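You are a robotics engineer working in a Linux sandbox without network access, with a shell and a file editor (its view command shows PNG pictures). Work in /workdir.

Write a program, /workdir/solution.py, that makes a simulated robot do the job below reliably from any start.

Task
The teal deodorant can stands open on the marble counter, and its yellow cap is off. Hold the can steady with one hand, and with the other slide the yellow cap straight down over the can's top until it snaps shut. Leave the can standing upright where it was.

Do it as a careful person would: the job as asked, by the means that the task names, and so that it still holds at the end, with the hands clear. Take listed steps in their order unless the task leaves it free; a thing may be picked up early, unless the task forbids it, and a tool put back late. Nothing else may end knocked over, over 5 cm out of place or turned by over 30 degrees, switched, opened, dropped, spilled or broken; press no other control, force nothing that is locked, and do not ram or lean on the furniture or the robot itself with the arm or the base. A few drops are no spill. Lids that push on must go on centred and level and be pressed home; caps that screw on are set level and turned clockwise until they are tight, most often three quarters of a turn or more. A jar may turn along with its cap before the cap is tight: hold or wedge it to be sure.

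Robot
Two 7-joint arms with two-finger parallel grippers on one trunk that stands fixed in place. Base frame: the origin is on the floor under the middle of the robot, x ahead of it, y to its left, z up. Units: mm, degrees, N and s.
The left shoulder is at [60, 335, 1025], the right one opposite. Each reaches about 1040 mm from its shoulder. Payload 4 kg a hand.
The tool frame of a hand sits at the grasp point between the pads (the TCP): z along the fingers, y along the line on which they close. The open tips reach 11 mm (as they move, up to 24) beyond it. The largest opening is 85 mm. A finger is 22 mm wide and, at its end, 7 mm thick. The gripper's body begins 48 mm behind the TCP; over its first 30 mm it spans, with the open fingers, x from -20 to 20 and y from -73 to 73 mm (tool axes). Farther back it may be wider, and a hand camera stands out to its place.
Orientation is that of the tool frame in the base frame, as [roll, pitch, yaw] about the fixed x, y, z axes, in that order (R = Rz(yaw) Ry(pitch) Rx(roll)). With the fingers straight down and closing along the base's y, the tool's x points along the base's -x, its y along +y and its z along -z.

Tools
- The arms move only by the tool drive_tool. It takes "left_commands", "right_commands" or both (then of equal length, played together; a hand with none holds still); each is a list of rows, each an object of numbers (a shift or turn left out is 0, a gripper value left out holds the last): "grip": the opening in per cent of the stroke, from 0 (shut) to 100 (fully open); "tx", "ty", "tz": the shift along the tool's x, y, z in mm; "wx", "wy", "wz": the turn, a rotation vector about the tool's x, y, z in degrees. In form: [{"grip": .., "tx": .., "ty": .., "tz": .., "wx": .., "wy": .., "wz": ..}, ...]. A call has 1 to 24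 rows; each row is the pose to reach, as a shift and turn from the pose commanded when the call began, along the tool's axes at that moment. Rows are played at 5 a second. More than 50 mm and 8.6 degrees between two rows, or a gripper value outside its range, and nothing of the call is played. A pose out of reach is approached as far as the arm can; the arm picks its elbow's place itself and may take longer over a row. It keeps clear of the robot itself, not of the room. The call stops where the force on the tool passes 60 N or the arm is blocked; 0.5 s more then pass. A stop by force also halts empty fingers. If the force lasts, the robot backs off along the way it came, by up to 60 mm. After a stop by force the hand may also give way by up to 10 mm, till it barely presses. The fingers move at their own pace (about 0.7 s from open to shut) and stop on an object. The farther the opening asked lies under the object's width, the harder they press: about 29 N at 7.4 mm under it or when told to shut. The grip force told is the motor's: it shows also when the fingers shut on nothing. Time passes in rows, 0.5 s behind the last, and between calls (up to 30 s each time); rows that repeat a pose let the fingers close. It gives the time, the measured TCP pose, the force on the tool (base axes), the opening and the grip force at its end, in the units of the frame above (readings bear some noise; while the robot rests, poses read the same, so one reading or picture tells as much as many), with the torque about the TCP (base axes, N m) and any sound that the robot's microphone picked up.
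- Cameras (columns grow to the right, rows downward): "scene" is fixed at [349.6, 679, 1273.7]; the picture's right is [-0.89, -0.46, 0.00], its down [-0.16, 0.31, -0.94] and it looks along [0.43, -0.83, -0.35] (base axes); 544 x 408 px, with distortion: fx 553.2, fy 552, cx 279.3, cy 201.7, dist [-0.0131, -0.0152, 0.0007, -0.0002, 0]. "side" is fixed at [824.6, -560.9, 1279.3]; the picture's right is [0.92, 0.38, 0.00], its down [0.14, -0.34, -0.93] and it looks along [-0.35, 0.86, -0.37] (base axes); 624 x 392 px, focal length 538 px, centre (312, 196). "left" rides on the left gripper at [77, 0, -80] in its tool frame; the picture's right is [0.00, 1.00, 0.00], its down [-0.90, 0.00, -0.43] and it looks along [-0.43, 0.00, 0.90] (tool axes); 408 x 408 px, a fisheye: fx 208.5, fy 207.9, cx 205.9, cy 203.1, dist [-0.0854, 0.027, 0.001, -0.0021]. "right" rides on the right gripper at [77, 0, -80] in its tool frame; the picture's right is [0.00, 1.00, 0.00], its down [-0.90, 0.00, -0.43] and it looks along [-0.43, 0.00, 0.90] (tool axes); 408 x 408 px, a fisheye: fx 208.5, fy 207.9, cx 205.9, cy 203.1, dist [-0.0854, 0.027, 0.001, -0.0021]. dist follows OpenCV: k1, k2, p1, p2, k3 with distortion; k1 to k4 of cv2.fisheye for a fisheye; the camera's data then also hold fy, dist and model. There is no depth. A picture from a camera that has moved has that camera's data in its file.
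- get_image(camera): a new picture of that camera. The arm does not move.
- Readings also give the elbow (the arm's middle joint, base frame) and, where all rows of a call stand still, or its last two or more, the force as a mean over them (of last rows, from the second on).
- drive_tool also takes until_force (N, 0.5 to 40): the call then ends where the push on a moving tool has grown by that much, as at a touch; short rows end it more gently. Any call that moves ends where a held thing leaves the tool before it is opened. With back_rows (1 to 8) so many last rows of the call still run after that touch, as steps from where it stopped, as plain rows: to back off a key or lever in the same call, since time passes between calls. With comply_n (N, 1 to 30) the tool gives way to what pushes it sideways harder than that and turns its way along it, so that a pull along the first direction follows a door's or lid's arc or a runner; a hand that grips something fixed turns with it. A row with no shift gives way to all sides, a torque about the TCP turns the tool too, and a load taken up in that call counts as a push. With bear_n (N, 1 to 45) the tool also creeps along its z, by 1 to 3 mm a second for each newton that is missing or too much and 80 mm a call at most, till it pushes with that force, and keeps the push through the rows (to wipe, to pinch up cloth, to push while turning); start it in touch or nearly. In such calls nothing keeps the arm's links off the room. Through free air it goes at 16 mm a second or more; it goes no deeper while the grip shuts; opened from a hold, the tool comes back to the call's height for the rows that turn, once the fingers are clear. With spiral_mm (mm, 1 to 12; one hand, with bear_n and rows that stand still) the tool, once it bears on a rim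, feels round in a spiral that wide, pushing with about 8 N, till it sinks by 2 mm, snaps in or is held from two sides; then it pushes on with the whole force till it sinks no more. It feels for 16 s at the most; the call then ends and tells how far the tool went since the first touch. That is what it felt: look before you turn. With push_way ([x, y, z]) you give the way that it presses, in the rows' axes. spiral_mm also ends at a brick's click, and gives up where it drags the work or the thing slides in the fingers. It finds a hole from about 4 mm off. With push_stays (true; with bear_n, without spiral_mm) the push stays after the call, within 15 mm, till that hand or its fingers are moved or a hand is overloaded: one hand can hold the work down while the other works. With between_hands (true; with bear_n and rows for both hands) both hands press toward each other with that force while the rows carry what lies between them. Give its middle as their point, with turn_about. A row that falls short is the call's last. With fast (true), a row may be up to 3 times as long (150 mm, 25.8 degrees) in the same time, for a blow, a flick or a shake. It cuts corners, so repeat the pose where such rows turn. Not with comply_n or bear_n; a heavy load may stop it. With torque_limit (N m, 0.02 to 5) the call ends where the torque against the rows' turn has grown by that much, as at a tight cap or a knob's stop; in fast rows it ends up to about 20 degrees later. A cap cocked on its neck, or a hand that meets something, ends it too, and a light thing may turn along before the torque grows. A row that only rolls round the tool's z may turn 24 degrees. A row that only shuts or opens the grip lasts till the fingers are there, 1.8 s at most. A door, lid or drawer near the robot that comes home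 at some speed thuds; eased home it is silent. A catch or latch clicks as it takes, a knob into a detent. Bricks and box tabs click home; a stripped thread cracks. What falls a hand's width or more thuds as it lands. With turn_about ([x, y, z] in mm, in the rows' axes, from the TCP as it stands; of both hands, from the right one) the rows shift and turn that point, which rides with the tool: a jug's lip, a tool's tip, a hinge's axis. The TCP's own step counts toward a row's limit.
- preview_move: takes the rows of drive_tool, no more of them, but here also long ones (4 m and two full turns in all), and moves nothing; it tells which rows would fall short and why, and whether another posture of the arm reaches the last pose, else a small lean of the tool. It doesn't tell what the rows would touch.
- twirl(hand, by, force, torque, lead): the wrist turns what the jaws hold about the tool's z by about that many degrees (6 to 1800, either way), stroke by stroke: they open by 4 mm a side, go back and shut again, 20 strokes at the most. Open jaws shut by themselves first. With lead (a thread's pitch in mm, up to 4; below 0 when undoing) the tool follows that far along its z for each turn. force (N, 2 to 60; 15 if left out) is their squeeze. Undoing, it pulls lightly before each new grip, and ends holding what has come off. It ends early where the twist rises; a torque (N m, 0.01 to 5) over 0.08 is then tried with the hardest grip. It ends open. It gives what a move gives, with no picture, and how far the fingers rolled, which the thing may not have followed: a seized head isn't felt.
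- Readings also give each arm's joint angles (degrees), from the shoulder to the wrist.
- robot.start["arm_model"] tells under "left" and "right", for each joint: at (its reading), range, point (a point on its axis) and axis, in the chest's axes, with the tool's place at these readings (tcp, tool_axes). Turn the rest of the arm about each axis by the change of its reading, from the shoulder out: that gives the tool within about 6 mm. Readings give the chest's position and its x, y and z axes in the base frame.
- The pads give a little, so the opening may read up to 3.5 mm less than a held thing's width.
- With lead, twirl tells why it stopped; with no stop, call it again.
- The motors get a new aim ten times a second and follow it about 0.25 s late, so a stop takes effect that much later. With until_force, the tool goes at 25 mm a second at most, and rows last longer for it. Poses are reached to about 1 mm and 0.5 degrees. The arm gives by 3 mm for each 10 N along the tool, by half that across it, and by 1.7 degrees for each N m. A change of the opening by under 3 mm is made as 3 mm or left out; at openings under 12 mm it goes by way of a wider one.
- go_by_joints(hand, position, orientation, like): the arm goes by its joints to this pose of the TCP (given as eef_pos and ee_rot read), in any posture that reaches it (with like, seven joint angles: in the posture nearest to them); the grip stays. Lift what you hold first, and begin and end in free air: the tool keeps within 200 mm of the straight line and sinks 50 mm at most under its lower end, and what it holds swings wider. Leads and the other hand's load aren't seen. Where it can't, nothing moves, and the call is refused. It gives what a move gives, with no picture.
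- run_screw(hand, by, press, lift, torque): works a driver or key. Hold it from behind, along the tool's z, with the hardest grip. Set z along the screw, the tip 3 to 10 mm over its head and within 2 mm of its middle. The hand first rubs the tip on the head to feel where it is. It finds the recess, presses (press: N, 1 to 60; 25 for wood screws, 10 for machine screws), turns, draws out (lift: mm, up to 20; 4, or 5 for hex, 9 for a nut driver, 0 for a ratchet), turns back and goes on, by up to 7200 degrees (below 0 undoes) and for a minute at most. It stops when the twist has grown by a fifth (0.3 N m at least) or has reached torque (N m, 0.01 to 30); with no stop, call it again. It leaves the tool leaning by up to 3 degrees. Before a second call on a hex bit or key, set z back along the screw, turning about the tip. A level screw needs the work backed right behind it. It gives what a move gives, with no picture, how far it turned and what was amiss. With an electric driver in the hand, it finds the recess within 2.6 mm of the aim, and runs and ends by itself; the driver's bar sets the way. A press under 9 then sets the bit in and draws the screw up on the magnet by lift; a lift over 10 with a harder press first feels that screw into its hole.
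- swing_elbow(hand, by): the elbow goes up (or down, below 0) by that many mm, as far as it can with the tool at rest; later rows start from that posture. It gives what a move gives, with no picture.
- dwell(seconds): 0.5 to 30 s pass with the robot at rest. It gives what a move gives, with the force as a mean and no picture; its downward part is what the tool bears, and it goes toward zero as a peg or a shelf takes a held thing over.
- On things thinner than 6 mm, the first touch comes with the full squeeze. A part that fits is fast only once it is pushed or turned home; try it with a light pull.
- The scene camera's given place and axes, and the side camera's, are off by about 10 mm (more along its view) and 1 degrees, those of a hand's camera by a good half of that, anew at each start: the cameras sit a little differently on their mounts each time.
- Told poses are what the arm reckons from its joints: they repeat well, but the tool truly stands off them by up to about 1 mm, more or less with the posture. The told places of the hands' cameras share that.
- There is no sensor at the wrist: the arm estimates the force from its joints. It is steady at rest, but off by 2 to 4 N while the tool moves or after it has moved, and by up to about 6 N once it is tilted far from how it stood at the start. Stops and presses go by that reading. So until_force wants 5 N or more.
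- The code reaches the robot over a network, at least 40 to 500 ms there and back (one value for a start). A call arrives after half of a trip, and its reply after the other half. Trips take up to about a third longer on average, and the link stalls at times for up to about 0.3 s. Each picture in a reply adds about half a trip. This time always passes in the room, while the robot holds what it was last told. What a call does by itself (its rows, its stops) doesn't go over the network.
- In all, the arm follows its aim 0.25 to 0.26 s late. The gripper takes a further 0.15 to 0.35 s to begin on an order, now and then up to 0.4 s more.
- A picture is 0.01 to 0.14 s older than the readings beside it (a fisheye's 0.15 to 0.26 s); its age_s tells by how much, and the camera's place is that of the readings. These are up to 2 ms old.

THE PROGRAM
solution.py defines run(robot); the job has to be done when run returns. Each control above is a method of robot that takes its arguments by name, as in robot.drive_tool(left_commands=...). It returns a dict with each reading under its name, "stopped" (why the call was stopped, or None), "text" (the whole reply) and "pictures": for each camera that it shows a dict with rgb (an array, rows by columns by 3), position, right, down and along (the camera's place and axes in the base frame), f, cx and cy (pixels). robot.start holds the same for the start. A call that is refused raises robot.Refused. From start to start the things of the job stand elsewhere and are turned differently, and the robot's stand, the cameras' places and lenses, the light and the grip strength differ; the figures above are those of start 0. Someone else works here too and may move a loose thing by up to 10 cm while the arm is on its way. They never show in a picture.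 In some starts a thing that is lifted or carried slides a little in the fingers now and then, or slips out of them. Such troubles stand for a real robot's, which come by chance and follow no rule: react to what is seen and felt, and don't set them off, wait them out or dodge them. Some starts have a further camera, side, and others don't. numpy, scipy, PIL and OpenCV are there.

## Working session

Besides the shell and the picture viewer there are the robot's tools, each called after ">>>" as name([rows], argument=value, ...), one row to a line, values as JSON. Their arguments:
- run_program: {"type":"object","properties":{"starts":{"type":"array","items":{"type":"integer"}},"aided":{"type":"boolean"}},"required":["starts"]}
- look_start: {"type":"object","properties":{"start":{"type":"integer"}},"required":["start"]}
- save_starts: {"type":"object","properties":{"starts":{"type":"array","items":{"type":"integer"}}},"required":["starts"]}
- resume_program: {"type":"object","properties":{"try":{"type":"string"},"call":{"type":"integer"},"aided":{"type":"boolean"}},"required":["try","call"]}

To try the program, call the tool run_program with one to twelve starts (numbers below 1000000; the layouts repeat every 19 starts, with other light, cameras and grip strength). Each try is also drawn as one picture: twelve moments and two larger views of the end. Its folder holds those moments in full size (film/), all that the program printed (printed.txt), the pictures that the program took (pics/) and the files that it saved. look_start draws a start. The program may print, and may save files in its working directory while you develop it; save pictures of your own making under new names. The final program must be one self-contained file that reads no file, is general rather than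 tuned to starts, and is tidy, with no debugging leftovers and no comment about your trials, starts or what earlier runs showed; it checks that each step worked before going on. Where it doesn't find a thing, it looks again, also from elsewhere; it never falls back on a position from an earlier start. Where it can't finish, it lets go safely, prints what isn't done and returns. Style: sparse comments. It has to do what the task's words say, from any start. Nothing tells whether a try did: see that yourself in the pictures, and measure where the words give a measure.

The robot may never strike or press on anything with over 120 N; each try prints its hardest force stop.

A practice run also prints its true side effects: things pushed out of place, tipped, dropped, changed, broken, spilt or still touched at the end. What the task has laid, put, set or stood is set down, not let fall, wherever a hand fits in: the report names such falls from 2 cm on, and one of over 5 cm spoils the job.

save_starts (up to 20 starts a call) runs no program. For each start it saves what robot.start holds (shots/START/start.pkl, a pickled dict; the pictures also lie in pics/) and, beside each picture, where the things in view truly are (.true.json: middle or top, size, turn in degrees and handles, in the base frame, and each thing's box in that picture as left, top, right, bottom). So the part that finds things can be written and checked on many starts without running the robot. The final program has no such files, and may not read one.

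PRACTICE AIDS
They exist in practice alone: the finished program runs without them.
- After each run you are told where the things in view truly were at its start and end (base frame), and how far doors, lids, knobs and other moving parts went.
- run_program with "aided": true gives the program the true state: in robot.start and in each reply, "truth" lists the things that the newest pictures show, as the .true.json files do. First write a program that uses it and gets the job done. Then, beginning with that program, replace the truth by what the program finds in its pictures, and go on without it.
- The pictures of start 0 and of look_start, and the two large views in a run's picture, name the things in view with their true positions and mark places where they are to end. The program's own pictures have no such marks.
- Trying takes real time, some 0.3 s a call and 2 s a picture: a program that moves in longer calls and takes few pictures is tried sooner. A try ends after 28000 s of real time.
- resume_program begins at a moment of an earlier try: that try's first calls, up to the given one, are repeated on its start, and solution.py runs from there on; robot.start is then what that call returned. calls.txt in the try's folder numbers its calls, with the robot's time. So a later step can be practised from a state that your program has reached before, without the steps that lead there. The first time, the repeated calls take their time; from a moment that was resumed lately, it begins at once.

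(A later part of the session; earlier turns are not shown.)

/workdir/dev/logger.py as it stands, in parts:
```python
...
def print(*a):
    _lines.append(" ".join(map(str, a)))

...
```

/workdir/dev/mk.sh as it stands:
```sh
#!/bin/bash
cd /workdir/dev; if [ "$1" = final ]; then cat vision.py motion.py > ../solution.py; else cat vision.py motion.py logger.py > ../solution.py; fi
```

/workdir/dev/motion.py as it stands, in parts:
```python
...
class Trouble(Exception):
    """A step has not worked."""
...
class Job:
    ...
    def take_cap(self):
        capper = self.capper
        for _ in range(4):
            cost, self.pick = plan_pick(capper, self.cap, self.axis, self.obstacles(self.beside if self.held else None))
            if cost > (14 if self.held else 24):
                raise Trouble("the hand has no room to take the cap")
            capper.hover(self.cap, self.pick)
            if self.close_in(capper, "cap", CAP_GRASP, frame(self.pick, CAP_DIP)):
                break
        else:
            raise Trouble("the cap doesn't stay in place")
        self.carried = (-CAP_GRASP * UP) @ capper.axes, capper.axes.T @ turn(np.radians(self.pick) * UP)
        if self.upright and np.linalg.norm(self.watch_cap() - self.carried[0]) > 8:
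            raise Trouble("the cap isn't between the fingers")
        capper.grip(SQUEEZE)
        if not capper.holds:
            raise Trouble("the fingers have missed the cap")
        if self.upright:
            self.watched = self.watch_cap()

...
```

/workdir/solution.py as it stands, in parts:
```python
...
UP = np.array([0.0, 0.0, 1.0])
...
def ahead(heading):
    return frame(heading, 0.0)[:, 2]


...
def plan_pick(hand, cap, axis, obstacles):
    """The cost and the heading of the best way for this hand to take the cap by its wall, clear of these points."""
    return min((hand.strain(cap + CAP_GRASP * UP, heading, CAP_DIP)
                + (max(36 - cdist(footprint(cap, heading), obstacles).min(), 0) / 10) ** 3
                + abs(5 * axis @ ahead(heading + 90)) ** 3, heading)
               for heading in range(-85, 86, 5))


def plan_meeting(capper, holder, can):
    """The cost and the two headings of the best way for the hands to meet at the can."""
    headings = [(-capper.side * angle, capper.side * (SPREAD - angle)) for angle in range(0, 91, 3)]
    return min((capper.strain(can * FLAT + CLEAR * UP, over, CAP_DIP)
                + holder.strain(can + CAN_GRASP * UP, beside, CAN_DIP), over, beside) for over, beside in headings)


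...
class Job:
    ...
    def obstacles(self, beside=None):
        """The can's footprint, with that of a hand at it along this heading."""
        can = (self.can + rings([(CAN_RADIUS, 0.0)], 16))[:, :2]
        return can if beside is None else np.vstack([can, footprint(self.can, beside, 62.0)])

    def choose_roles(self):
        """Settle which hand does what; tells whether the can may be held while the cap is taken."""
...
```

```bash
cd /workdir/dev; cat vision.py; cat logger.py; cat x_faults.py
```

```text
"""Hold the deodorant can with one hand and snap its cap on with the other."""
from contextlib import suppress

import cv2
import numpy as np
from scipy import ndimage
from scipy.spatial.distance import cdist
from scipy.spatial.transform import Rotation

UP = np.array([0.0, 0.0, 1.0])
FLAT = np.array([1.0, 1.0, 0.0])

COUNTER = 800.0
MARBLE = np.float32([1.48, 1.36, 1.0])
WORK_X = (480.0, 1000.0)
WORK_Y = (-520.0, 520.0)

# Shapes are (radius, height) profiles over the can's foot and the cap's rim.
CAN_RADIUS = 22.6
CAN_HEIGHT = 154.0
CAN_PROFILE = ((CAN_RADIUS, 2.5), (CAN_RADIUS, 120.5), (15.8, 141.5))
LABEL_TOP = 117.5
PALE_PANEL = (12.0, 106.0)
CAP_RADIUS = 23.0
CAP_HEIGHT = 43.0
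CAP_PROFILE = ((CAP_RADIUS, 0.0), (CAP_RADIUS, 38.5), (22.4, 40.7), (20.9, 42.4), (18.7, CAP_HEIGHT))
SEAT = 122.5


def unit(v):
    return v / np.linalg.norm(v, axis=-1, keepdims=True)


def turn(rotvec):
    return Rotation.from_rotvec(rotvec).as_matrix()


def ramp(value, zero, one):
    return np.clip((value - zero) / (one - zero), 0.0, 1.0)


def rings(profile, count=72):
    angle = np.linspace(0, 2 * np.pi, count, endpoint=False)
    return np.vstack([np.c_[r * np.cos(angle), r * np.sin(angle), np.full(count, z)] for r, z in profile])


# The ways from rim to top of a cap at rest: upright, upside down, or lying.
CAP_AXES = np.vstack([UP, -UP, rings([(1.0, 0.0)], 36)])


def counter_grid(x_range, y_range, step):
    x, y = np.meshgrid(np.arange(*x_range, step), np.arange(*y_range, step), indexing="ij")
    return np.stack([x, y, np.full(x.shape, COUNTER)], axis=-1)


# ---------------------------------------------------------------- pictures

class View:
    """A fisheye picture of a hand camera, with colours measured against the counter's."""

    def __init__(self, picture, shift=0.0, white=None):
        rgb = picture["rgb"].astype(np.float32)
        self.rgb = np.where(rgb > 251, np.maximum(rgb, rgb[..., 2:] * MARBLE), rgb)  # undoes overexposure
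        self.position = np.asarray(picture["position"], float) + shift
        self.axes = np.array([picture[key] for key in ("right", "down", "along")], float)
        self.focal = np.array([picture["f"], picture.get("fy", picture["f"])])
        self.centre = np.array([picture["cx"], picture["cy"]])
        self.dist = np.asarray(picture["dist"], float)[:4]
        self.white = self.counter_colour() if white is None else white
        self.colour = cv2.GaussianBlur(self.rgb, (0, 0), 0.7) / self.white
        r, g, b = np.moveaxis(self.colour + 0.03, 2, 0)
        light, tint = self.colour.mean(2), np.abs(np.log(r / g))
        self.yellow = ramp(b / g, 0.68, 0.5) * ramp(r / g, 1.9, 1.65) * ramp(r / g, 0.78, 0.9) * ramp(g, 0.08, 0.14)
        self.teal = ramp(r / g, 0.92, 0.7) * ramp(b / g, 0.85, 1.0) * ramp(b / g, 1.9, 1.6)
        self.dark = ramp(light, 0.68, 0.42)
        self.grey = ramp(tint, 0.18, 0.08) * ramp(light, 0.95, 0.72) * ramp(light, 0.15, 0.3)
        self.bare = ramp(tint, 0.15, 0.06) * ramp(light, 0.45, 0.65)

    def counter_colour(self):
        pixels = self.project(counter_grid((600, 820), (-400, 400), 10.0).reshape(-1, 3))
        u, v = np.rint(pixels[self.inside(pixels)]).astype(int).T
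        colours = self.rgb[v, u]
        light = colours.sum(1)
        return np.median(colours[light >= np.median(light)], axis=0).astype(np.float32)

    def bend(self, angle):
        return angle * np.polyval([*self.dist[::-1], 1.0], angle ** 2)

    def project(self, points):
        p = (points - self.position) @ self.axes.T
        across = np.maximum(np.hypot(p[..., 0], p[..., 1]), 1e-6)
        angle = np.minimum(np.arctan2(across, p[..., 2]), 1.5)
        return p[..., :2] * (self.bend(angle) / across)[..., None] * self.focal + self.centre

    def on_level(self, pixel, height):
        """The point at this height that the pixel shows."""
        p = (np.asarray(pixel) - self.centre) / self.focal
        across = max(np.hypot(*p), 1e-6)
        table = np.linspace(0, 1.5, 200)
        angle = np.interp(across, self.bend(table), table)
        ray = np.r_[p / across * np.sin(angle), np.cos(angle)] @ self.axes
        return self.position + ray * (height - self.position[2]) / min(ray[2], -1e-3)

    def inside(self, pixels, margin=3):
        size = np.array(self.rgb.shape[1::-1])
        in_circle = np.linalg.norm((pixels - self.centre) / self.focal, axis=-1) < 1.02
        return in_circle & (pixels >= margin).all(-1) & (pixels < size - margin).all(-1)

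    def mean(self, image, points):
        pixels = self.project(points)
        return (sample(image, pixels) * self.inside(pixels)).mean(-1)


def sample(image, pixels):
    if image.ndim == 3:
        return np.stack([sample(image[..., k], pixels) for k in range(3)], axis=-1)
    return ndimage.map_coordinates(image, [pixels[..., 1], pixels[..., 0]], order=1, mode="nearest")


def outline(points, eye, spacing):
    """Points along the outline of a convex body seen from eye, each with the outline's direction."""
    ahead = unit(points.mean(0) - eye)
    side = unit(np.cross(ahead, np.eye(3)[np.argmin(np.abs(ahead))]))
    rays = points - eye
    flat = np.c_[rays @ side, rays @ np.cross(ahead, side)] / (rays @ ahead)[:, None]
    hull = points[cv2.convexHull(1000 * flat.astype(np.float32), returnPoints=False).ravel()]
    hull = np.vstack([hull, hull[:1]])
    steps = np.diff(hull, axis=0)
    length = np.r_[0, np.cumsum(np.linalg.norm(steps, axis=1))]
    at = np.arange(0, length[-1], spacing)
    edge = np.searchsorted(length, at, side="right") - 1
    along = unit(steps[edge])
    return hull[edge] + (at - length[edge])[:, None] * along, along


def find_edges(view, inner, points, along, reach):
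    """Near each outline point, the steepest change of colour that has the map inner on its inside."""
    pixels = view.project(points)
    tangent = unit(view.project(points + 0.5 * along) - pixels)
    normal = np.c_[tangent[:, 1], -tangent[:, 0]]
    offsets = np.arange(-reach - 3, reach + 3.01, 0.5)
    line = pixels[:, None] + offsets[:, None] * normal[:, None]
    colour = sum(sample(view.colour, line + k * tangent[:, None]) for k in (-1, 0, 1)) / 3
    step = np.linalg.norm(colour[:, 3:-7] - colour[:, 7:-3], axis=2)
    before, peak, after = step[:, :-2], step[:, 1:-1], step[:, 2:]
    kind = sample(inner, line)
    score = peak * ((peak >= before) & (peak > after)) * ramp(kind[:, 1:-11] - kind[:, 11:-1], -0.15, 0.35)
    offsets = offsets[6:-6]
    best = np.argmax(np.sqrt(score) * (1 - 0.4 * (offsets / reach) ** 2), axis=1)
    before, peak, after, score = (a[np.arange(len(best)), best] for a in (before, peak, after, score))
    fine = np.clip(0.25 * (after - before) / np.maximum(2 * peak - before - after, 1e-6), -0.5, 0.5)
    found = pixels + (offsets[best] + fine)[:, None] * normal
    return found, normal, ramp(score, 0.03, 0.14) * view.inside(found)


def fit_outline(view, shape, origin, axes, freedom, reaches=(8, 6, 4, 3, 2, 2)):
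    """Move a body till its outline lies on the picture's edges.

    shape(eye) gives (inner map, points, directions) for each part of the outline; freedom is the
    expected error of the shift (mm) and the turn (radians). Both are in the body's axes.
    Returns the origin, the axes and the share of the outline that has found its edge.
    """
    freedom = np.asarray(freedom, float)
    change = np.zeros(6)

    def place(c):
        return origin + axes @ (c[:3] * freedom[:3]), axes @ turn(c[3:] * freedom[3:])

    for reach in reaches:
        at, frame = place(change)
        parts = [(points, *find_edges(view, inner, at + points @ frame.T, along @ frame.T, reach))
                 for inner, points, along in shape((view.position - at) @ frame) if len(points)]
        points, found, normal, trust = map(np.concatenate, zip(*parts))
        seen = view.inside(found)
        if seen.sum() < 10:
            return origin, axes, 0.0

        def misfit(c):
            at, frame = place(c)
            return ((view.project(at + points @ frame.T) - found) * normal).sum(1)

        for _ in range(4):
            error = misfit(change)
            slope = np.stack([(misfit(change + 1e-3 * e) - error) / 1e-3 for e in np.eye(6)], axis=1)
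            weight = 0.4 * trust / (1 + (error / (0.35 * reach)) ** 2) ** 2
            change -= np.linalg.solve(slope.T * weight @ slope + np.eye(6), slope.T @ (weight * error) + change)
    return (*place(change), ((np.abs(misfit(change)) < 1.2) & (trust > 0.3))[seen].mean())


def can_shape(view, lowest=-np.inf, highest=np.inf):
    """The can's outline, without the stretch where its label may be as pale as the counter."""
    body = rings(CAN_PROFILE)
    label = rings([(CAN_RADIUS, LABEL_TOP)], 60)

    def shape(eye):
        points, along = outline(body, eye, 1.5)
        z = points[:, 2]
        foot = (z > lowest) & (z < PALE_PANEL[0])
        band = (z > PALE_PANEL[1]) & (z <= LABEL_TOP)
        shoulder = (z > LABEL_TOP) & (z < highest)
        near = label[label[:, :2] @ eye[:2] > 1.5 * CAN_RADIUS ** 2]
        return [(view.dark, points[foot | shoulder], along[foot | shoulder]),
                (view.teal, np.r_[points[band], near], np.r_[along[band], unit(np.cross(UP, near))])]
    return shape


def cap_shape(view, axis=UP, lowest=-np.inf, highest=np.inf):
    """The cap's outline, over the point on the ground under its middle."""
    tipping = np.arccos(axis[2]) * unit(np.cross(UP, axis) + (1e-9, 0, 0))
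    body = (rings(CAP_PROFILE) - CAP_HEIGHT / 2 * UP) @ turn(tipping).T
    body -= body[:, 2].min() * UP

    def shape(eye):
        points, along = outline(body, eye, 1.5)
        keep = (points[:, 2] > lowest) & (points[:, 2] < highest)
        return [(view.yellow, points[keep], along[keep])]
    return shape


def camera_offset(pictures, position, axes):
    """How far the camera sits off its told place (tool axes), from the open fingertips in its pictures.

    position and axes are the tool's at the last picture.
    """
    view = View(pictures[-1])
    light = np.max([View(picture, white=view.white).colour.mean(2) for picture in pictures], axis=0)
    view.colour = np.dstack([light] * 3) / 3
    dark = ramp(light, 0.7, 0.2)
    tips = [np.array([[x, side * y, z] for x in (-9.6, 9.6) for y in (42.5, 50.2) for z in (-26, 11)])
            for side in (1, -1)]

    def shape(eye):
        parts = []
        for tip in tips:
            points, along = outline(tip, eye, 1.0)
            free = points[:, 2] > np.where(points[:, 0] > 0, 6, -20)
            parts.append((dark, points[free], along[free]))
        return parts

    fits = [fit_outline(view, shape, position + axes @ guess, axes, (6, 6, 8, 0, 0, 0), (16, 10, 6, 4, 3, 2))
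            for guess in np.vstack([np.zeros(3), 9 * np.eye(3), -9 * np.eye(3)])]
    seen_at, _, share = max(fits, key=lambda fit: fit[2])
    return (position - seen_at) @ axes if share > 0.55 else None


def merge(sightings):
    """One place on the counter from (view, place) pairs; a view is surer across its line of sight than along it."""
    total, weighted = np.zeros((2, 2)), np.zeros(2)
    for view, place in sightings:
        distance = np.linalg.norm(place - view.position)
        along = unit((place - view.position)[:2])
        across = np.array([-along[1], along[0]])
        weight = (np.outer(along, along) / (0.5 + 0.016 * distance) ** 2
                  + np.outer(across, across) / (0.007 * distance) ** 2)
        total += weight
        weighted += weight @ place[:2]
    return np.r_[np.linalg.solve(total, weighted), COUNTER]


def can_likeness(view, feet):
    """How much the picture looks like the can standing at each of these places, from 0 to 1."""
    towards = unit((view.position - feet) * FLAT)[..., None, :]
    across = np.cross(UP, towards)

    def mean(image, angles, heights, radius=CAN_RADIUS):
        angle, height = (a.reshape(-1, 1) for a in np.meshgrid(np.radians(angles), heights))
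        return view.mean(image, feet[..., None, :] + height * UP
                         + radius * (np.cos(angle) * towards + np.sin(angle) * across))

    front = (-45, -15, 15, 45)
    foot = mean(np.maximum(view.dark, 0.7 * view.yellow), front, (7,))
    band = mean(view.teal, front, (111,))
    shoulder = mean(view.grey, (-35, 0, 35), (128, 136), 19)
    flanks = np.maximum(*(mean(view.teal, (side,), (60, 85, 111), 34) for side in (-90, 90)))
    ground = mean(np.maximum(view.bare, view.yellow), (-90, -45, 0, 45, 90), (0,), 40)
    return foot * band * shoulder * (1 - flanks) * ground ** 2


def fit_can(view, foot, spread=15.0, **part):
    foot, _, share = fit_outline(view, can_shape(view, **part), foot, np.eye(3), (spread, spread, 1.5, 0.007, 0.007, 0))
    return foot, share


def find_can(views):
    """The place of the open can, or None."""
    feet = counter_grid(WORK_X, WORK_Y, 4.0)
    maps = [can_likeness(view, feet) for view in views]
    agreed = sum(ndimage.maximum_filter(likeness, 7) + 0.1 * likeness for likeness in maps)
    if agreed.max() < 0.35:
        return None
    near = np.linalg.norm(feet - feet.reshape(-1, 3)[agreed.argmax()], axis=-1) < 25
    sightings = []
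    for view, likeness in zip(views, maps):
        likeness = (likeness * near) ** 4
        if likeness.max() > 0.2 ** 4:
            foot, share = fit_can(view, np.tensordot(likeness, feet, 2) / likeness.sum())
            if share > 0.4:
                sightings.append((view, foot))
    return merge(sightings) if sightings else None


def yellow_patches(view):
    """Yellow patches of the cap's size, as (how well it matches, place on the counter)."""
    _, _, stats, centres = cv2.connectedComponentsWithStats((view.yellow > 0.5).astype(np.uint8))
    found = []
    for area, centre in zip(stats[1:, cv2.CC_STAT_AREA], centres[1:]):
        place = view.on_level(centre, COUNTER + CAP_HEIGHT / 2) * FLAT + COUNTER * UP
        if area > 25 and WORK_X[0] < place[0] < WORK_X[1] and WORK_Y[0] < place[1] < WORK_Y[1]:
            whole = cv2.contourArea(cv2.convexHull(view.project(place + rings(CAP_PROFILE, 24)).astype(np.float32)))
            found.append((min(area / whole, whole / area), place))
    return [(match, place) for match, place in found if match > 0.5]


def cap_shading(eye, rays, axis):
    """How bright a cap with its middle at the origin is along these rays: lit from above, dark inside."""
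    eye_along, rays_along = eye @ axis, rays @ axis + 1e-9
    eye_across, rays_across = eye - eye_along * axis, rays - rays_along[..., None] * axis
    square = (rays_across ** 2).sum(-1) + 1e-9
    to_axis = -(rays_across @ eye_across) / square
    chord = np.sqrt(np.maximum(to_axis ** 2 - (eye_across @ eye_across - CAP_RADIUS ** 2) / square, 0))
    to_middle, half = -eye_along / rays_along, CAP_HEIGHT / 2 / np.abs(rays_along)
    enter, leave = np.maximum(to_axis - chord, to_middle - half), np.minimum(to_axis + chord, to_middle + half)
    on_end = enter > to_axis - chord
    facing_up = np.where(on_end, axis[2], (eye_across[2] + enter * rays_across[..., 2]) / CAP_RADIUS)
    light = 0.67 + 0.18 * facing_up + 0.15 * (eye[2] + enter * rays[..., 2]) / CAP_RADIUS
    return np.float32((enter < leave) * np.where(on_end & (eye_along < 0), 0.3, light))


def axis_scores(view, place):
    """How well the patch at this place matches the cap with each of CAP_AXES."""
    middle = place + CAP_HEIGHT / 2 * UP
    eye = view.position - middle
    across = unit(np.cross(UP, eye))
    steps = np.arange(-45, 45.1, 1.5)
    plane = steps[:, None, None] * unit(np.cross(eye, across)) + steps[:, None] * across
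    seen = sample(view.colour[..., 0] - 0.9 * view.colour[..., 2], view.project(middle + plane))
    rays, blur = unit(plane - eye)[6:-6, 6:-6], max(0.7, np.linalg.norm(eye) / 350)
    matches = [cv2.matchTemplate(seen, cv2.GaussianBlur(cap_shading(eye, rays, axis), (0, 0), blur),
                                 cv2.TM_CCOEFF_NORMED).max() for axis in CAP_AXES]
    return -np.log(1 - np.square(matches))


def cap_axis(views):
    """The way from the resting cap's rim to its top, and whether it is plain if that is up or not."""
    total = np.zeros(len(CAP_AXES))
    for view in views:
        total += max((axis_scores(view, place) for _, place in yellow_patches(view)), key=np.max, default=0.0)
    return CAP_AXES[total.argmax()], abs(total[0] - total[1:].max()) > 0.5


def find_cap(views, axis):
    """The place of the cap on the counter, or None."""
    found = []
    for view in views:
        for match, place in yellow_patches(view):
            place, _, share = fit_outline(view, cap_shape(view, axis), place, np.eye(3), (15, 15, 1.5, 0.007, 0.007, 0))
            if share > 0.55:
                found.append((match * share, view, place))
    if not found:
        return None
    best = max(found, key=lambda f: f[0])[2]
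    return merge([(view, place) for _, view, place in found if np.linalg.norm(place - best) < 25])


def fit_loose_cap(view, rim, axes, tilt, **part):
    """The cap's pose near a guess, free to slide and to tip in the plane of its axes' x and z."""
    fits = [fit_outline(view, cap_shape(view, **part), rim + axes @ guess, axes, (8, 2, 8, 0.01, tilt, 0),
                        (16, 12, 8, 6, 4, 3, 2)) for guess in ((0, 0, 0), (7, 0, 0), (-7, 0, 0), (0, 0, 7), (0, 0, -7))]
    return max(fits, key=lambda fit: fit[2])


def free_spots(views):
    """Places on the counter with nothing around them but marble and the cap."""
    grid = counter_grid(WORK_X, WORK_Y, 5.0)
    free = np.ones(grid.shape[:2], bool)
    for view in views:
        pixels = view.project(grid)
        marble = np.abs(np.log(sample(view.colour, pixels) + 0.02)).max(-1) < 0.38
        free &= view.inside(pixels) & (marble | (sample(view.yellow, pixels) > 0.3))
    return grid[5.0 * ndimage.distance_transform_edt(ndimage.binary_closing(free, iterations=5)) > 65]


import pickle, inspect, builtins, traceback
np.set_printoptions(precision=1, suppress=True, linewidth=200)
_run = run
_lines = []
def print(*a):
    _lines.append(" ".join(map(str, a)))

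def _short(v):
    if isinstance(v, (tuple, list)): return " ".join(map(_short, v))
    if isinstance(v, np.ndarray) and v.shape == (3, 3): return str(v[:, 2] * 57.3)
    if isinstance(v, (float, np.floating)): return f"{v:.2f}"
    return str(v)

def _wrap(owner, name, extra=lambda a, r: r):
    old = owner[name] if isinstance(owner, dict) else getattr(owner, name)
    def f(*a, **k):
        r = old(*a, **k)
        print(name, _short(extra(a, r)))
        return r
    owner.__setitem__(name, f) if isinstance(owner, dict) else setattr(owner, name, f)

for _n in ("find_can", "find_cap", "camera_offset", "cap_axis", "plan_pick", "plan_meeting", "fit_loose_cap"):
    _wrap(globals(), _n)
_wrap(Job, "choose_roles", lambda a, r: (a[0].capper.name, r))
_wrap(Job, "sight_cap")
_wrap(Job, "cap_on_can")
_wrap(Job, "tumble_cap", lambda a, r: a[0].capper.name)

class _Spy:
    def __init__(s, r):
        s.r = r; s.start = r.start; s.Refused = r.Refused
        s.log = [dict(r.start, tag="start", call="start")]
    def __getattr__(s, name):
        def f(**k):
            tag = ">".join(fr.function for fr in inspect.stack(0)[1:10][::-1] if fr.function not in ("call", "drive", "picture", "<listcomp>", "run", "work", "<module>", "main", "f", "_run_code", "_run_module_as_main", "run_path"))
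            try:
                r = getattr(s.r, name)(**k)
            except s.Refused as e:
                print("refused", name, e); raise
            s.log.append(dict(r, tag=tag, call=name, args=k))
            _lines.append(f"   #{len(s.log)-1} {name} {tag or '-'} {r.get('clock','')} {r.get('stopped') or ''} " + " ".join(l for l in r["text"].splitlines() if l.startswith("heard")))
            return r
        return f

def run(robot):
    spy = _Spy(robot)
    try:
        _run(spy)
    except BaseException:
        _lines.append(traceback.format_exc()); raise
    finally:
        pickle.dump(spy.log, open("log.pkl", "wb"))
        open("notes.txt", "w").write("\n".join(_lines) + "\n")
        builtins.print([l for l in _lines if not l.startswith("   #")][-1][:150])


_once = set()
def _first(key):
    new = key not in _once
    _once.add(key)
    return new

_cap_axis = cap_axis
def cap_axis(views):
    axis, sure = _cap_axis(views)
    return axis, sure and (len(views) > 4 or "searched" in _once)

_search = Job.search
def _fake_search(self):
    views = _search(self)
    if _first("searched"):
        rng = np.random.default_rng(int(self.robot.start["right_eef_pos"][0] * 10))
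        self.can = self.can + 90 * ahead(rng.uniform(0, 360))
        self.cap = self.cap + 90 * ahead(rng.uniform(0, 360))
        print("FAKE", self.can, self.cap)
    return views
Job.search = _fake_search

_sight = Job.sight_cap
def _bad_sight(self):
    r = _sight(self)
    if r[0][2] < 150 and _first("sight"):
        raise Trouble("injected")
    return r
Job.sight_cap = _bad_sight

_press = Job.press
def _weak_press(self, limit, travel):
    return _press(self, 2.0 if _first("press") else limit, travel)
Job.press = _weak_press
```

```bash
cd /workdir/dev; cat t8.py; cat summ.py; ls ../shots | head -50; ls ../tries 2>/dev/null | tail -5; ls ..
```

```text
import sys,time; sys.path.insert(0,'/workdir')
from solution import *
import solution
from builtins import print
solution.print=print
class Rb: start={}
for s,can,cap in ((0,(733,214),(710,-80)),(1,(671,-112),(760,-80)),(2,(802,63),(810,-80)),(4,(707,40),(810,-80)),(5,(668,32),(760,-80)),(7,(733,41),(710,-80)),(10,(873,79),(810,-30)),(11,(602,23),(710,-130)),(12,(833,-86),(760,-30)),(13,(595,301),(710,-30)),(16,(843,264),(760,-80))):
    j=Job(Rb); j.can=np.r_[can,800.];j.cap=np.r_[cap,800.]
    t=time.time(); print(s,end=' '); f=j.choose_roles(); c,o,b=plan_meeting(j.capper,j.holder,j.can)
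    print('    ',o,b,plan_pick(j.capper,j.cap,j.obstacles(b if f else None)),round(time.time()-t,2))
import sys,glob,re,pickle,numpy as np
for d in sorted(glob.glob(f'/workdir/runs/{sys.argv[1]}_start*'),key=lambda d:int(d.split('start')[-1])):
    L=[l.strip() for l in open(d+'/notes.txt')]
    log=pickle.load(open(d+'/log.pkl','rb')); S=[x for x in log if 'right_elbow' in x]
    ev=[l[:150] for l in L if re.match(r'Starting|Trouble|refused|Not |Traceback|camera_offset None|tumble|DROP|FAKE',l) or (l.startswith('#') and re.search('stopped|thud',l)) or (l.startswith('cap_axis') and '[0. 0. 1.]' not in l)]
    P=[x for x in S if x['tag'].endswith('press>go')]; h='left' if P and 'left_commands' in P[0]['args'] else 'right'
    F=max([x[h+'_contact_force'][2] for x in P],default=0)
    print(d.split('start')[-1],[l[13:] for l in L if l.startswith('choose')],'looks',sum(l.startswith('cap_axis') for l in L),'sights',sum(l.startswith('sight') for l in L),'elbow',min(x['right_elbow'][1] for x in S),max(x['left_elbow'][1] for x in S),'press',len(P),F,'above' if any('above' in x['tag'] for x in S) else '',*['\n      '+e for e in ev])
0
1
10
11
12
13
14
15
16
17
18
2
3
4
5
6
7
8
9
dev
pics
runs
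shots
solution.py
start0
```

```bash
cd /workdir/dev; ls ../shots/0 ../shots/0/pics; python3 - <<'E'
import json,glob
for s in range(19):
    f=sorted(glob.glob(f'/workdir/shots/{s}/pics/*scene*.true.json'))
    d=json.load(open(f[0]))
    if s==0: print(json.dumps(d)[:1500])
    break
E
```

```text
../shots/0:
pics
start.pkl

../shots/0/pics:
000_left.json
000_left.png
000_left.true.json
000_right.json
000_right.png
000_right.true.json
000_scene.json
000_scene.png
000_scene.true.json
000_side.json
000_side.png
000_side.true.json
{"time_s": 0.0, "things": [{"name": "deodorant can", "centre": [733.0, 214.0, 877.0], "size": [48.0, 48.0, 154.0], "yaw": -165.0, "tilt": 0, "foot_top_z": [800.0, 954.0], "box": [150, 269, 195, 389]}, {"name": "lid", "centre": [710.0, -80.0, 821.0], "size": [48.0, 48.0, 43.0], "yaw": -90.0, "tilt": 0, "foot_top_z": [800.0, 843.0], "box": [278, 252, 307, 287]}, {"name": "rust remover trigger", "centre": [883.0, -49.0, 1025.0], "handles": [[884.0, -43.0, 1020.0]], "moves": "turns", "axis": [-0.98, 0.21, 0.0], "pivot": [882.0, -53.0, 1048.0], "now": -0.0, "shut_open": [0.0, 20.0], "box": [185, 132, 196, 161]}]}
```

```bash
cd /workdir/dev; ./mk.sh final; cat > t20.py <<'E'
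import sys,json,glob; sys.path.insert(0,'/workdir')
from solution import *
from multiprocessing import Pool
class Rb: start={}
L={}
for s in range(19):
    can=cap=None
    for f in glob.glob(f'/workdir/shots/{s}/pics/*.true.json'):
        for t in json.load(open(f))['things']:
            if t['name']=='deodorant can': can=t['centre'][:2]
            if t['name']=='lid': cap=t['centre'][:2]
    L[s]=(can,cap)
def one(a):
    s,k=a
    rng=np.random.default_rng(1000*s+k)
    can,cap=[np.r_[p,800.] for p in L[s]]
    d=rng.uniform(40,100)*ahead(rng.uniform(0,360))
    if k%2: can=can+d
    else: cap=cap+d
    if np.linalg.norm(can-cap)<55: return None
    j=Job(Rb); j.can,j.cap=can,cap
    f=j.choose_roles(); c,o,b=plan_meeting(j.capper,j.holder,j.can)
    p,h=plan_pick(j.capper,j.cap,UP,j.obstacles(b if f else None))
    return s,k%2,can[:2].round(),cap[:2].round(),round(np.linalg.norm(can-cap)),j.capper.name,f,round(c,1),round(p,1),h
if __name__=='__main__':
    print(L)
    R=[r for r in Pool().map(one,[(s,k) for s in L if None not in L[s] for k in range(30)]) if r]
    print(len(R))
    for r in R:
        if r[7]>10 or r[8]>10: print(*r)
E
nproc; OMP_NUM_THREADS=1 python3 t20.py
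```

```text
2
{0: ([733.0, 214.0], [710.0, -80.0]), 1: ([671.0, -112.0], None), 2: ([802.0, 63.0], None), 3: ([799.0, 169.0], None), 4: ([707.0, 40.0], None), 5: ([668.0, 32.0], None), 6: ([794.0, 57.0], None), 7: ([733.0, 41.0], None), 8: ([688.0, 46.0], None), 9: ([749.0, 245.0], [760.0, -30.0]), 10: ([873.0, 79.0], None), 11: ([602.0, 23.0], [710.0, -130.0]), 12: ([833.0, -86.0], None), 13: ([595.0, 301.0], None), 14: ([873.0, 70.0], None), 15: ([824.0, 162.0], None), 16: ([843.0, 264.0], None), 17: ([854.0, 205.0], None), 18: ([832.0, 167.0], [760.0, -130.0])}
120
```

```bash
cd /workdir/dev; python3 - <<'E'
import re
s=open('t20.py').read()
s=s.replace("    L[s]=(can,cap)","""    for d in glob.glob('/workdir/runs/0[01][0189]_start*/notes.txt'):
        if int(d.split('start')[-1].split('/')[0])%19==s:
            for l in open(d):
                if l.startswith('find_cap ['):
                    cap=[float(x) for x in l.split('[')[1].split()[:2]]; break
    L[s]=(can,cap)""")
open('t20.py','w').write(s)
E
OMP_NUM_THREADS=1 python3 t20.py
```

```text
{0: ([733.0, 214.0], [710.0, -80.0]), 1: ([671.0, -112.0], None), 2: ([802.0, 63.0], None), 3: ([799.0, 169.0], None), 4: ([707.0, 40.0], None), 5: ([668.0, 32.0], None), 6: ([794.0, 57.0], None), 7: ([733.0, 41.0], None), 8: ([688.0, 46.0], None), 9: ([749.0, 245.0], [760.0, -30.0]), 10: ([873.0, 79.0], None), 11: ([602.0, 23.0], [710.0, -130.0]), 12: ([833.0, -86.0], None), 13: ([595.0, 301.0], None), 14: ([873.0, 70.0], None), 15: ([824.0, 162.0], None), 16: ([843.0, 264.0], None), 17: ([854.0, 205.0], None), 18: ([832.0, 167.0], [760.0, -130.0])}
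120
```

```bash
cd /workdir/dev; ls ../runs | tr '\n' ' '; grep -m3 find_cap ../runs/011_start36/notes.txt; grep -m3 -i "cap" ../runs/010_start*/notes.txt | head -5
```

```text
002_start0 003_start0 004_start0 005_start0 006_start0 007_start1 007_start10 007_start11 007_start12 007_start13 007_start14 007_start16 007_start17 007_start21 007_start7 008_start0 008_start1 008_start16 009_start11 009_start12 009_start13 009_start16 009_start17 009_start2 009_start3 009_start4 009_start5 009_start9 010_start19 010_start20 010_start22 010_start23 010_start24 010_start25 010_start26 010_start27 010_start29 010_start31 010_start33 010_start34 011_start35 011_start36 011_start37 011_start38 011_start39 011_start40 011_start41 011_start42 011_start43 011_start44 011_start45 011_start46 012_start0 012_start12 012_start14 012_start2 012_start3 012_start7 013_start0 013_start17 013_start3 014_start0 014_start1 014_start12 014_start14 014_start16 014_start4 015_start10 015_start13 015_start17 015_start2 015_start3 015_start5 015_start7 015_start9 ../runs/010_start19/notes.txt:cap [716.  -86.4 800. ]
../runs/010_start19/notes.txt:cap [715.8 -89.6 800. ]
../runs/010_start19/notes.txt:cap [714.5 -87.4 800. ]
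../runs/010_start20/notes.txt:   #13 drive_tool attempt>take_cap>move>go 30.3  
../runs/010_start20/notes.txt:   #14 get_image attempt>take_cap>close_in>unmoved>look   
```

```bash
cd /workdir/dev; python3 - <<'E'
s=open('t20.py').read()
s=s.replace("'/workdir/runs/0[01][0189]_start*/notes.txt'","'/workdir/runs/0*_start*/notes.txt'")
s=s.replace("if l.startswith('find_cap ['):","if l.startswith(('find_cap [','cap [')):")
s=s.replace("cap=[float(x) for x in l.split('[')[1].split()[:2]]; break","cap=[float(x) for x in l.split('[')[1].split()[:2]]; cap=[710+50*round((cap[0]-710)/50),-30+50*round((cap[1]+30)/50)]; break")
open('t20.py','w').write(s)
E
OMP_NUM_THREADS=1 python3 t20.py
```

```text
{0: ([733.0, 214.0], [710, -80]), 1: ([671.0, -112.0], [760, -80]), 2: ([802.0, 63.0], [810, -80]), 3: ([799.0, 169.0], [810, -80]), 4: ([707.0, 40.0], [810, -80]), 5: ([668.0, 32.0], [760, -80]), 6: ([794.0, 57.0], [760, -130]), 7: ([733.0, 41.0], [710, -80]), 8: ([688.0, 46.0], [760, -130]), 9: ([749.0, 245.0], [760, -30]), 10: ([873.0, 79.0], [810, -30]), 11: ([602.0, 23.0], [710.0, -130.0]), 12: ([833.0, -86.0], [760, -30]), 13: ([595.0, 301.0], [710, -30]), 14: ([873.0, 70.0], [810, -80]), 15: ([824.0, 162.0], [760, -80]), 16: ([843.0, 264.0], [760, -80]), 17: ([854.0, 205.0], [760, -80]), 18: ([832.0, 167.0], [760, -130])}
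551
1 1 [669. -61.] [760. -80.] 93 right False 0.2 13.8 80
1 1 [ 712. -131.] [760. -80.] 70 left False 0.3 30.9 -65
1 0 [ 671. -112.] [ 779. -126.] 109 right False 0.3 11.3 75
1 0 [ 671. -112.] [ 771. -137.] 103 right False 0.3 13.7 70
1 0 [ 671. -112.] [710. -61.] 64 left False 0.3 30.8 -85
1 0 [ 671. -112.] [687. -59.] 56 left False 0.3 23.6 -85
1 1 [ 721. -146.] [760. -80.] 76 left False 0.3 11.0 -85
2 0 [802.  63.] [828.  -1.] 69 right False 0.4 18.3 75
4 0 [707.  40.] [750. -12.] 68 right False 0.3 29.0 85
4 1 [755. -40.] [810. -80.] 68 right False 0.3 31.8 -5
4 0 [707.  40.] [765.   5.] 68 right False 0.3 33.1 55
4 0 [707.  40.] [771. -21.] 88 right True 0.3 15.4 80
5 0 [668.  32.] [707. -27.] 71 right False 0.2 15.8 85
5 0 [668.  32.] [746.   3.] 83 right False 0.2 27.3 75
7 0 [733.  41.] [752. -15.] 59 right False 0.3 18.1 85
7 0 [733.  41.] [743. -14.] 56 right False 0.3 18.2 85
10 1 [958. 108.] [810. -30.] 202 left False 23.5 0.0 -25
10 1 [950.  72.] [810. -30.] 173 left False 14.0 0.0 -25
10 0 [873.  79.] [898.   6.] 77 right False 0.6 26.6 60
12 1 [771. -85.] [760. -30.] 56 left False 0.4 12.0 -70
12 1 [813. -48.] [760. -30.] 56 left False 0.4 10.5 -25
14 1 [967.  37.] [810. -80.] 196 left False 24.5 0.0 -30
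16 1 [892. 245.] [760. -80.] 351 left False 15.9 0.0 -30
16 1 [808. 333.] [760. -80.] 416 left False 13.5 0.0 -30
16 1 [898. 301.] [760. -80.] 405 left False 49.0 0.0 -30
16 1 [908. 277.] [760. -80.] 386 left False 42.1 0.0 -30
16 1 [867. 309.] [760. -80.] 404 left False 28.6 0.0 -30
16 1 [915. 235.] [760. -80.] 351 left False 25.7 0.0 -30
16 1 [858. 327.] [760. -80.] 419 left False 33.1 0.0 -30
17 1 [922. 181.] [760. -80.] 307 left False 13.9 0.0 -30
17 1 [876. 250.] [760. -80.] 349 left False 11.1 0.0 -30
17 1 [908. 203.] [760. -80.] 319 left False 11.8 0.0 -30
17 1 [916. 213.] [760. -80.] 333 left False 18.8 0.0 -30
17 1 [854. 273.] [760. -80.] 365 left False 10.3 0.0 -30
17 1 [909. 236.] [760. -80.] 349 left False 21.8 0.0 -30
```

```bash
cd /workdir/dev; python3 - <<'E'
s=open('motion.py').read()
s=s.replace('''                raise Trouble("the hand has no room to take the cap")''','''                raise (Trouble if self.held else DeadEnd)("the hand has no room to take the cap")''')
open('motion.py','w').write(s)
E
cat vision.py motion.py x_faults.py logger.py > ../solution.py
```

```text
(no output)
```

>>> run_program(starts=[14,16,10], aided=true)

```text
start 14: the program ran to its end; ended at 289 s after 213 calls; force stops 0; side effects: none; picture: runs/016_start14/film.png
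truly, at the start (base frame, mm): deodorant can middle [873.0, 70.0, 877.0], turned 54.0 degrees
truly, at the end (base frame, mm): deodorant can middle [873.0, 70.0, 877.0], turned 54.0 degrees; lid middle [873.0, 70.0, 944.0], turned -66.0 degrees; rust remover trigger middle [983.0, -49.0, 1025.0], turned to -0.0 degrees (shut 0.0, open 20.0); rust remover middle [975.0, -85.0, 935.0], turned -102.0 degrees; surface cleaner trigger middle [1011.0, -185.0, 1025.0], turned to -0.0 degrees (shut 0.0, open 20.0); surface cleaner middle [1000.0, -220.0, 935.0], turned -108.0 degrees; glass cleaner trigger middle [1019.0, -329.0, 1025.0], turned to -0.0 degrees (shut 0.0, open 20.0); glass cleaner middle [1000.0, -360.0, 935.0], turned -122.0 degrees; top drawer unit drawer middle [832.0, -263.0, 657.0], slid to 0.0 (shut 0.0, open 333.0); sponge middle [1120.0, -130.0, 816.0]
truly, parts that move: glass cleaner trigger turns from 0 (shut) to 20 (open) degrees: -0 at the start, -0 to -0 on the way, -0 at the end; surface cleaner trigger turns from 0 (shut) to 20 (open) degrees: -0 at the start, -0 to -0 on the way, -0 at the end; rust remover trigger turns from 0 (shut) to 20 (open) degrees: -0 at the start, -0 to -0 on the way, -0 at the end; top drawer unit drawer slides from 0 (shut) to 333 (open) mm: 0 at the start, 0 to 0 on the way, 0 at the end; second drawer unit drawer slides from 0 (shut) to 333 (open) mm: 0 at the start, 0 to 0 on the way, 0 at the end
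Done: the cap has snapped shut.

start 16: the program ran to its end; ended at 186 s after 129 calls; force stops 0; side effects: none; picture: runs/016_start16/film.png
truly, at the start (base frame, mm): deodorant can middle [843.0, 264.0, 877.0], turned 107.0 degrees
truly, at the end (base frame, mm): deodorant can middle [842.0, 265.0, 877.0], turned 108.0 degrees; lid middle [751.0, -75.0, 821.0], turned -86.0 degrees; rust remover trigger middle [933.0, -49.0, 1025.0], turned to -0.0 degrees (shut 0.0, open 20.0); rust remover middle [925.0, -85.0, 935.0], turned -102.0 degrees; surface cleaner trigger middle [961.0, -185.0, 1025.0], turned to -0.0 degrees (shut 0.0, open 20.0); surface cleaner middle [950.0, -220.0, 935.0], turned -108.0 degrees; glass cleaner trigger middle [969.0, -329.0, 1025.0], turned to -0.0 degrees (shut 0.0, open 20.0); glass cleaner middle [950.0, -360.0, 935.0], turned -122.0 degrees
truly, parts that move: glass cleaner trigger turns from 0 (shut) to 20 (open) degrees: -0 at the start, -0 to -0 on the way, -0 at the end; surface cleaner trigger turns from 0 (shut) to 20 (open) degrees: -0 at the start, -0 to -0 on the way, -0 at the end; room lights switch turns from -5 (shut) to 5 (open) degrees: 5 at the start, 5 to 5 on the way, 5 at the end; rust remover trigger turns from 0 (shut) to 20 (open) degrees: -0 at the start, -0 to -0 on the way, -0 at the end; left towel ring turns from 0 (shut) to 90 (open) degrees: 0 at the start, 0 to 0 on the way, 0 at the end; pop-up waste slides from 0 (shut) to 11 (open) mm: -0 at the start, -0 to -0 on the way, -0 at the end; top drawer unit drawer slides from 0 (shut) to 333 (open) mm: 0 at the start, 0 to 0 on the way, 0 at the end; second drawer unit drawer slides from 0 (shut) to 333 (open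) mm: 0 at the start, 0 to 0 on the way, 0 at the end
Not done: the cap isn't on the can.

start 10: the program ran to its end; ended at 344 s after 212 calls; force stops 0; side effects: none; picture: runs/016_start10/film.png
truly, at the start (base frame, mm): deodorant can middle [873.0, 79.0, 877.0], turned 129.0 degrees
truly, at the end (base frame, mm): deodorant can middle [876.0, 80.0, 877.0], turned 130.0 degrees; lid middle [876.0, 80.0, 944.0], turned -67.0 degrees; rust remover trigger middle [983.0, 1.0, 1025.0], turned to -0.0 degrees (shut 0.0, open 20.0); rust remover middle [975.0, -35.0, 935.0], turned -102.0 degrees; surface cleaner trigger middle [1011.0, -135.0, 1025.0], turned to -0.0 degrees (shut 0.0, open 20.0); surface cleaner middle [1000.0, -170.0, 935.0], turned -108.0 degrees; glass cleaner trigger middle [1019.0, -279.0, 1025.0], turned to -0.0 degrees (shut 0.0, open 20.0); glass cleaner middle [1000.0, -310.0, 935.0], turned -122.0 degrees; top drawer unit drawer middle [832.0, -212.0, 657.0], slid to 0.0 (shut 0.0, open 333.0); sponge middle [1120.0, -80.0, 816.0]
truly, parts that move: room lights switch turns from -5 (shut) to 5 (open) degrees: 5 at the start, 5 to 5 on the way, 5 at the end; basin downlight switch turns from -5 (shut) to 5 (open) degrees: 5 at the start, 5 to 5 on the way, 5 at the end; glass cleaner trigger turns from 0 (shut) to 20 (open) degrees: -0 at the start, -0 to -0 on the way, -0 at the end; rust remover trigger turns from 0 (shut) to 20 (open) degrees: -0 at the start, -0 to -0 on the way, -0 at the end; surface cleaner trigger turns from 0 (shut) to 20 (open) degrees: -0 at the start, -0 to -0 on the way, -0 at the end; top drawer unit drawer slides from 0 (shut) to 333 (open) mm: 0 at the start, 0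 to 0 on the way, 0 at the end; second drawer unit drawer slides from 0 (shut) to 333 (open) mm: 0 at the start, 0 to 0 on the way, 0 at the end
Done: the cap has snapped shut.
```

```bash
cd /workdir/dev; python3 summ.py 016; grep -v get_image ../runs/016_start16/notes.txt | cut -c1-140 | sed -n '40,130p'
```

```text
10 ['left False', 'right True', 'right True'] looks 5 sights 6 elbow -432.1 576.0 press 13 10.2 above 
      FAKE [939.9 142.2 800. ] [ 764.6 -104.3  800. ] 
      Starting over: the can doesn't stand upright in the fingers. 
      Starting over: injected. 
      #117 drive_tool let_go>release_can>withdraw>rise>move>go 198.0 stopped in row 1 (left hand): the arm was blocked (hand on the other arm); the commande 
      Starting over: the left hand was stopped in row 1 (left hand): the arm was blocked (hand on the other arm); the commanded pose is now the measured one
14 ['left False', 'right True', 'right True'] looks 5 sights 7 elbow -430.8 569.0 press 12 10.0 above 
      FAKE [964.3  69.7 800. ] [831.9  10.1 800. ] 
      Starting over: the can doesn't stand upright in the fingers. 
      Starting over: injected. 
      #118 drive_tool let_go>release_can>withdraw>rise>move>go 170.0 stopped in row 1 (left hand): the arm was blocked (hand on the other arm); the commande 
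      Starting over: the left hand was stopped in row 1 (left hand): the arm was blocked (hand on the other arm); the commanded pose is now the measured one
16 ['left True', 'left False'] looks 4 sights 3 elbow -569.0 681.1 press 0 0  
      FAKE [863.9 353.  800. ] [673.6 -96.  800. ] 
      Starting over: the hand has no room to take the cap. 
      Starting over: injected. 
      #96 drive_tool let_go>release_can>withdraw>rise>move>go 137.4 stopped in row 1 (right hand): the arm was blocked (hand on the other arm); the commande 
      Starting over: the right hand was stopped in row 1 (right hand): the arm was blocked (hand on the other arm); the commanded pose is now the measured o 
      #98 drive_tool let_go>release_can>withdraw>rise>move>go 139.5 stopped in row 1 (right hand): the arm was blocked (hand on the other arm); the commande 
      Starting over: the right hand was stopped in row 1 (right hand): the arm was blocked (hand on the other arm); the commanded pose is now the measured o 
      #100 drive_tool let_go>release_can>withdraw>rise>move>go 141.7 stopped in row 1 (right hand): the arm was blocked (hand on the other arm); the command 
      Starting over: the right hand was stopped in row 1 (right hand): the arm was blocked (hand on the other arm); the commanded pose is now the measured o 
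      #102 drive_tool let_go>release_can>withdraw>rise>move>go 143.8 stopped in row 1 (right hand): the arm was blocked (hand on the other arm); the command 
      Starting over: the right hand was stopped in row 1 (right hand): the arm was blocked (hand on the other arm); the commanded pose is now the measured o 
      #104 drive_tool let_go>release_can>withdraw>rise>move>go 145.9 stopped in row 1 (right hand): the arm was blocked (hand on the other arm); the command 
      Starting over: the right hand was stopped in row 1 (right hand): the arm was blocked (hand on the other arm); the commanded pose is now the measured o 
      #106 drive_tool let_go>release_can>withdraw>rise>move>go 148.0 stopped in row 1 (right hand): the arm was blocked (hand on the other arm); the command 
      Starting over: the right hand was stopped in row 1 (right hand): the arm was blocked (hand on the other arm); the commanded pose is now the measured o 
      #109 drive_tool let_go>release_can>withdraw>rise>move>go 151.0 stopped in row 1 (right hand): the arm was blocked (hand on the other arm); the command 
      Starting over: the right hand was stopped in row 1 (right hand): the arm was blocked (hand on the other arm); the commanded pose is now the measured o 
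      #112 drive_tool let_go>release_can>withdraw>rise>move>go 153.9 stopped in row 1 (right hand): the arm was blocked (hand on the other arm); the command 
      Starting over: the right hand was stopped in row 1 (right hand): the arm was blocked (hand on the other arm); the commanded pose is now the measured o 
      Not done: the cap isn't on the can.
   #27 drive_tool cap_can>hold_can>hover>move>go 54.2  
find_can [843.  266.1 800. ]
find_cap [763.8 -82.  800. ]
   #30 drive_tool cap_can>hold_can>close_in>move>go 57.2  
find_can [843.4 266.5 800. ]
find_cap [763.6 -82.  800. ]
   #33 drive_tool cap_can>hold_can>close_in>move>go 60.3  
find_can [843.6 266.1 800. ]
find_cap None
   #36 drive_tool cap_can>hold_can>close_in>move>go 63.1  
   #38 drive_tool cap_can>hold_can>grip 65.3  
plan_pick 26.62 -40
Starting over: the hand has no room to take the cap.
   #41 drive_tool let_go>release_can>withdraw>grip 67.4  
   #42 drive_tool let_go>release_can>withdraw>rise>move>go 69.4  
   #43 drive_tool let_go>release_can>withdraw>hover>move>go 71.2  
   #44 drive_tool let_go>release_can>withdraw>grip 72.8  
   #45 drive_tool _fake_search>search>move>go 75.2  
   #46 drive_tool _fake_search>search>move>go 80.2  
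   #47 drive_tool _fake_search>search>move>go 81.0  
cap_axis [0. 0. 1.] True
find_can [839.6 267.4 800. ]
find_cap [761.  -75.3 800. ]
plan_meeting 10.54 45 -47.00
plan_pick 0.00 20
plan_pick 0.00 20
plan_meeting 6.22 -45 47.00
plan_pick 18.04 -45
plan_pick 0.00 -30
choose_roles left False
plan_pick 0.00 -30
   #50 drive_tool cap_can>take_cap>hover>move>go 85.7  
find_can [841.7 266.2 800. ]
find_cap [759.5 -77.2 800. ]
   #53 drive_tool cap_can>take_cap>close_in>move>go 89.0  
find_can [837.  269.9 800. ]
find_cap [759.3 -78.6 800. ]
   #56 drive_tool cap_can>take_cap>close_in>move>go 91.3  
find_can None
find_cap [758.8 -79.2 800. ]
   #59 drive_tool cap_can>take_cap>close_in>move>go 94.1  
fit_loose_cap [760.5 -80.4 799.4] [ 0.   0.  57.3] 1.00
   #61 drive_tool cap_can>take_cap>grip 96.5  
fit_loose_cap [762.9 -81.3 796.6] [-0.1  0.1 57.3] 1.00
plan_meeting 6.18 -45 47.00
   #63 drive_tool cap_can>hold_can>bring_cap>carry>move>go 99.6  
   #64 drive_tool cap_can>hold_can>bring_cap>carry>move>go 105.0  
   #65 drive_tool cap_can>hold_can>hover>move>go 110.0  
find_can [842.2 267.2 800. ]
   #68 drive_tool cap_can>hold_can>close_in>move>go 113.0  
find_can [843.7 268.2 800. ]
   #71 drive_tool cap_can>hold_can>close_in>move>go 115.4  
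find_can [843.1 267.1 800. ]
   #74 drive_tool cap_can>hold_can>close_in>move>go 118.0  
   #76 drive_tool cap_can>hold_can>grip 120.2  
   #79 drive_tool cap_can>lower_cap>move>go 121.9  
fit_loose_cap [797.9 309.6 965.5] [-0.1 -0.2 57.3] 1.00
   #81 drive_tool cap_can>lower_cap>go 124.0  
fit_loose_cap [843.8 264.9 966.4] [-0.1  0.3 57.3] 0.99
fit_loose_cap [840.1 269.7 970.4] [ 2.2 -2.  57.2] 0.96
sight_cap [ -2.8   3.3 170.4] 2.96
   #84 drive_tool cap_can>lower_cap>go 125.6  
fit_loose_cap [845.8 262.5 966.8] [ 0.2 -0.2 57.3] 0.99
fit_loose_cap [843.  266.1 970.5] [ 0.4 -0.4 57.3] 0.97
sight_cap [  0.2  -0.2 170.5] 0.58
   #87 drive_tool cap_can>lower_cap>go 127.3  
fit_loose_cap [844.2 264.  956.7] [ 0.2  0.1 57.3] 1.00
fit_loose_cap [842.8 266.5 957.8] [ 0.2  0.2 57.3] 0.84
sight_cap [ -0.    0.2 157.8] 0.32
   #90 drive_tool cap_can>lower_cap>go 130.2  
fit_loose_cap [843.9 264.7 931.2] [-0.2 -0.1 57.3] 1.00
fit_loose_cap [843.2 265.2 931. ] [-0.5  0.4 57.3] 0.85
Starting over: injected.
   #93 drive_tool let_go>rise>move>go 132.2  
   #94 drive_tool let_go>release_can>withdraw>grip 134.0  
   #95 drive_tool let_go>release_can>withdraw>rise>move>go 136.0  
   #96 drive_tool let_go>release_can>withdraw>rise>move>go 137.4 stopped in row 1 (right hand): the arm was blocked (hand on the other arm);
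Starting over: the right hand was stopped in row 1 (right hand): the arm was blocked (hand on the other arm); the commanded pose is now the 
   #97 drive_tool let_go>release_can>withdraw>rise>move>go 138.2  
   #98 drive_tool let_go>release_can>withdraw>rise>move>go 139.5 stopped in row 1 (right hand): the arm was blocked (hand on the other arm);
Starting over: the right hand was stopped in row 1 (right hand): the arm was blocked (hand on the other arm); the commanded pose is now the 
   #99 drive_tool let_go>release_can>withdraw>rise>move>go 140.3  
   #100 drive_tool let_go>release_can>withdraw>rise>move>go 141.7 stopped in row 1 (right hand): the arm was blocked (hand on the other arm)
Starting over: the right hand was stopped in row 1 (right hand): the arm was blocked (hand on the other arm); the commanded pose is now the 
   #101 drive_tool let_go>release_can>withdraw>rise>move>go 142.5  
   #102 drive_tool let_go>release_can>withdraw>rise>move>go 143.8 stopped in row 1 (right hand): the arm was blocked (hand on the other arm)
Starting over: the right hand was stopped in row 1 (right hand): the arm was blocked (hand on the other arm); the commanded pose is now the 
   #103 drive_tool let_go>release_can>withdraw>rise>move>go 144.6  
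   #104 drive_tool let_go>release_can>withdraw>rise>move>go 145.9 stopped in row 1 (right hand): the arm was blocked (hand on the other arm)
Starting over: the right hand was stopped in row 1 (right hand): the arm was blocked (hand on the other arm); the commanded pose is now the 
   #105 drive_tool let_go>release_can>withdraw>rise>move>go 146.7  
```

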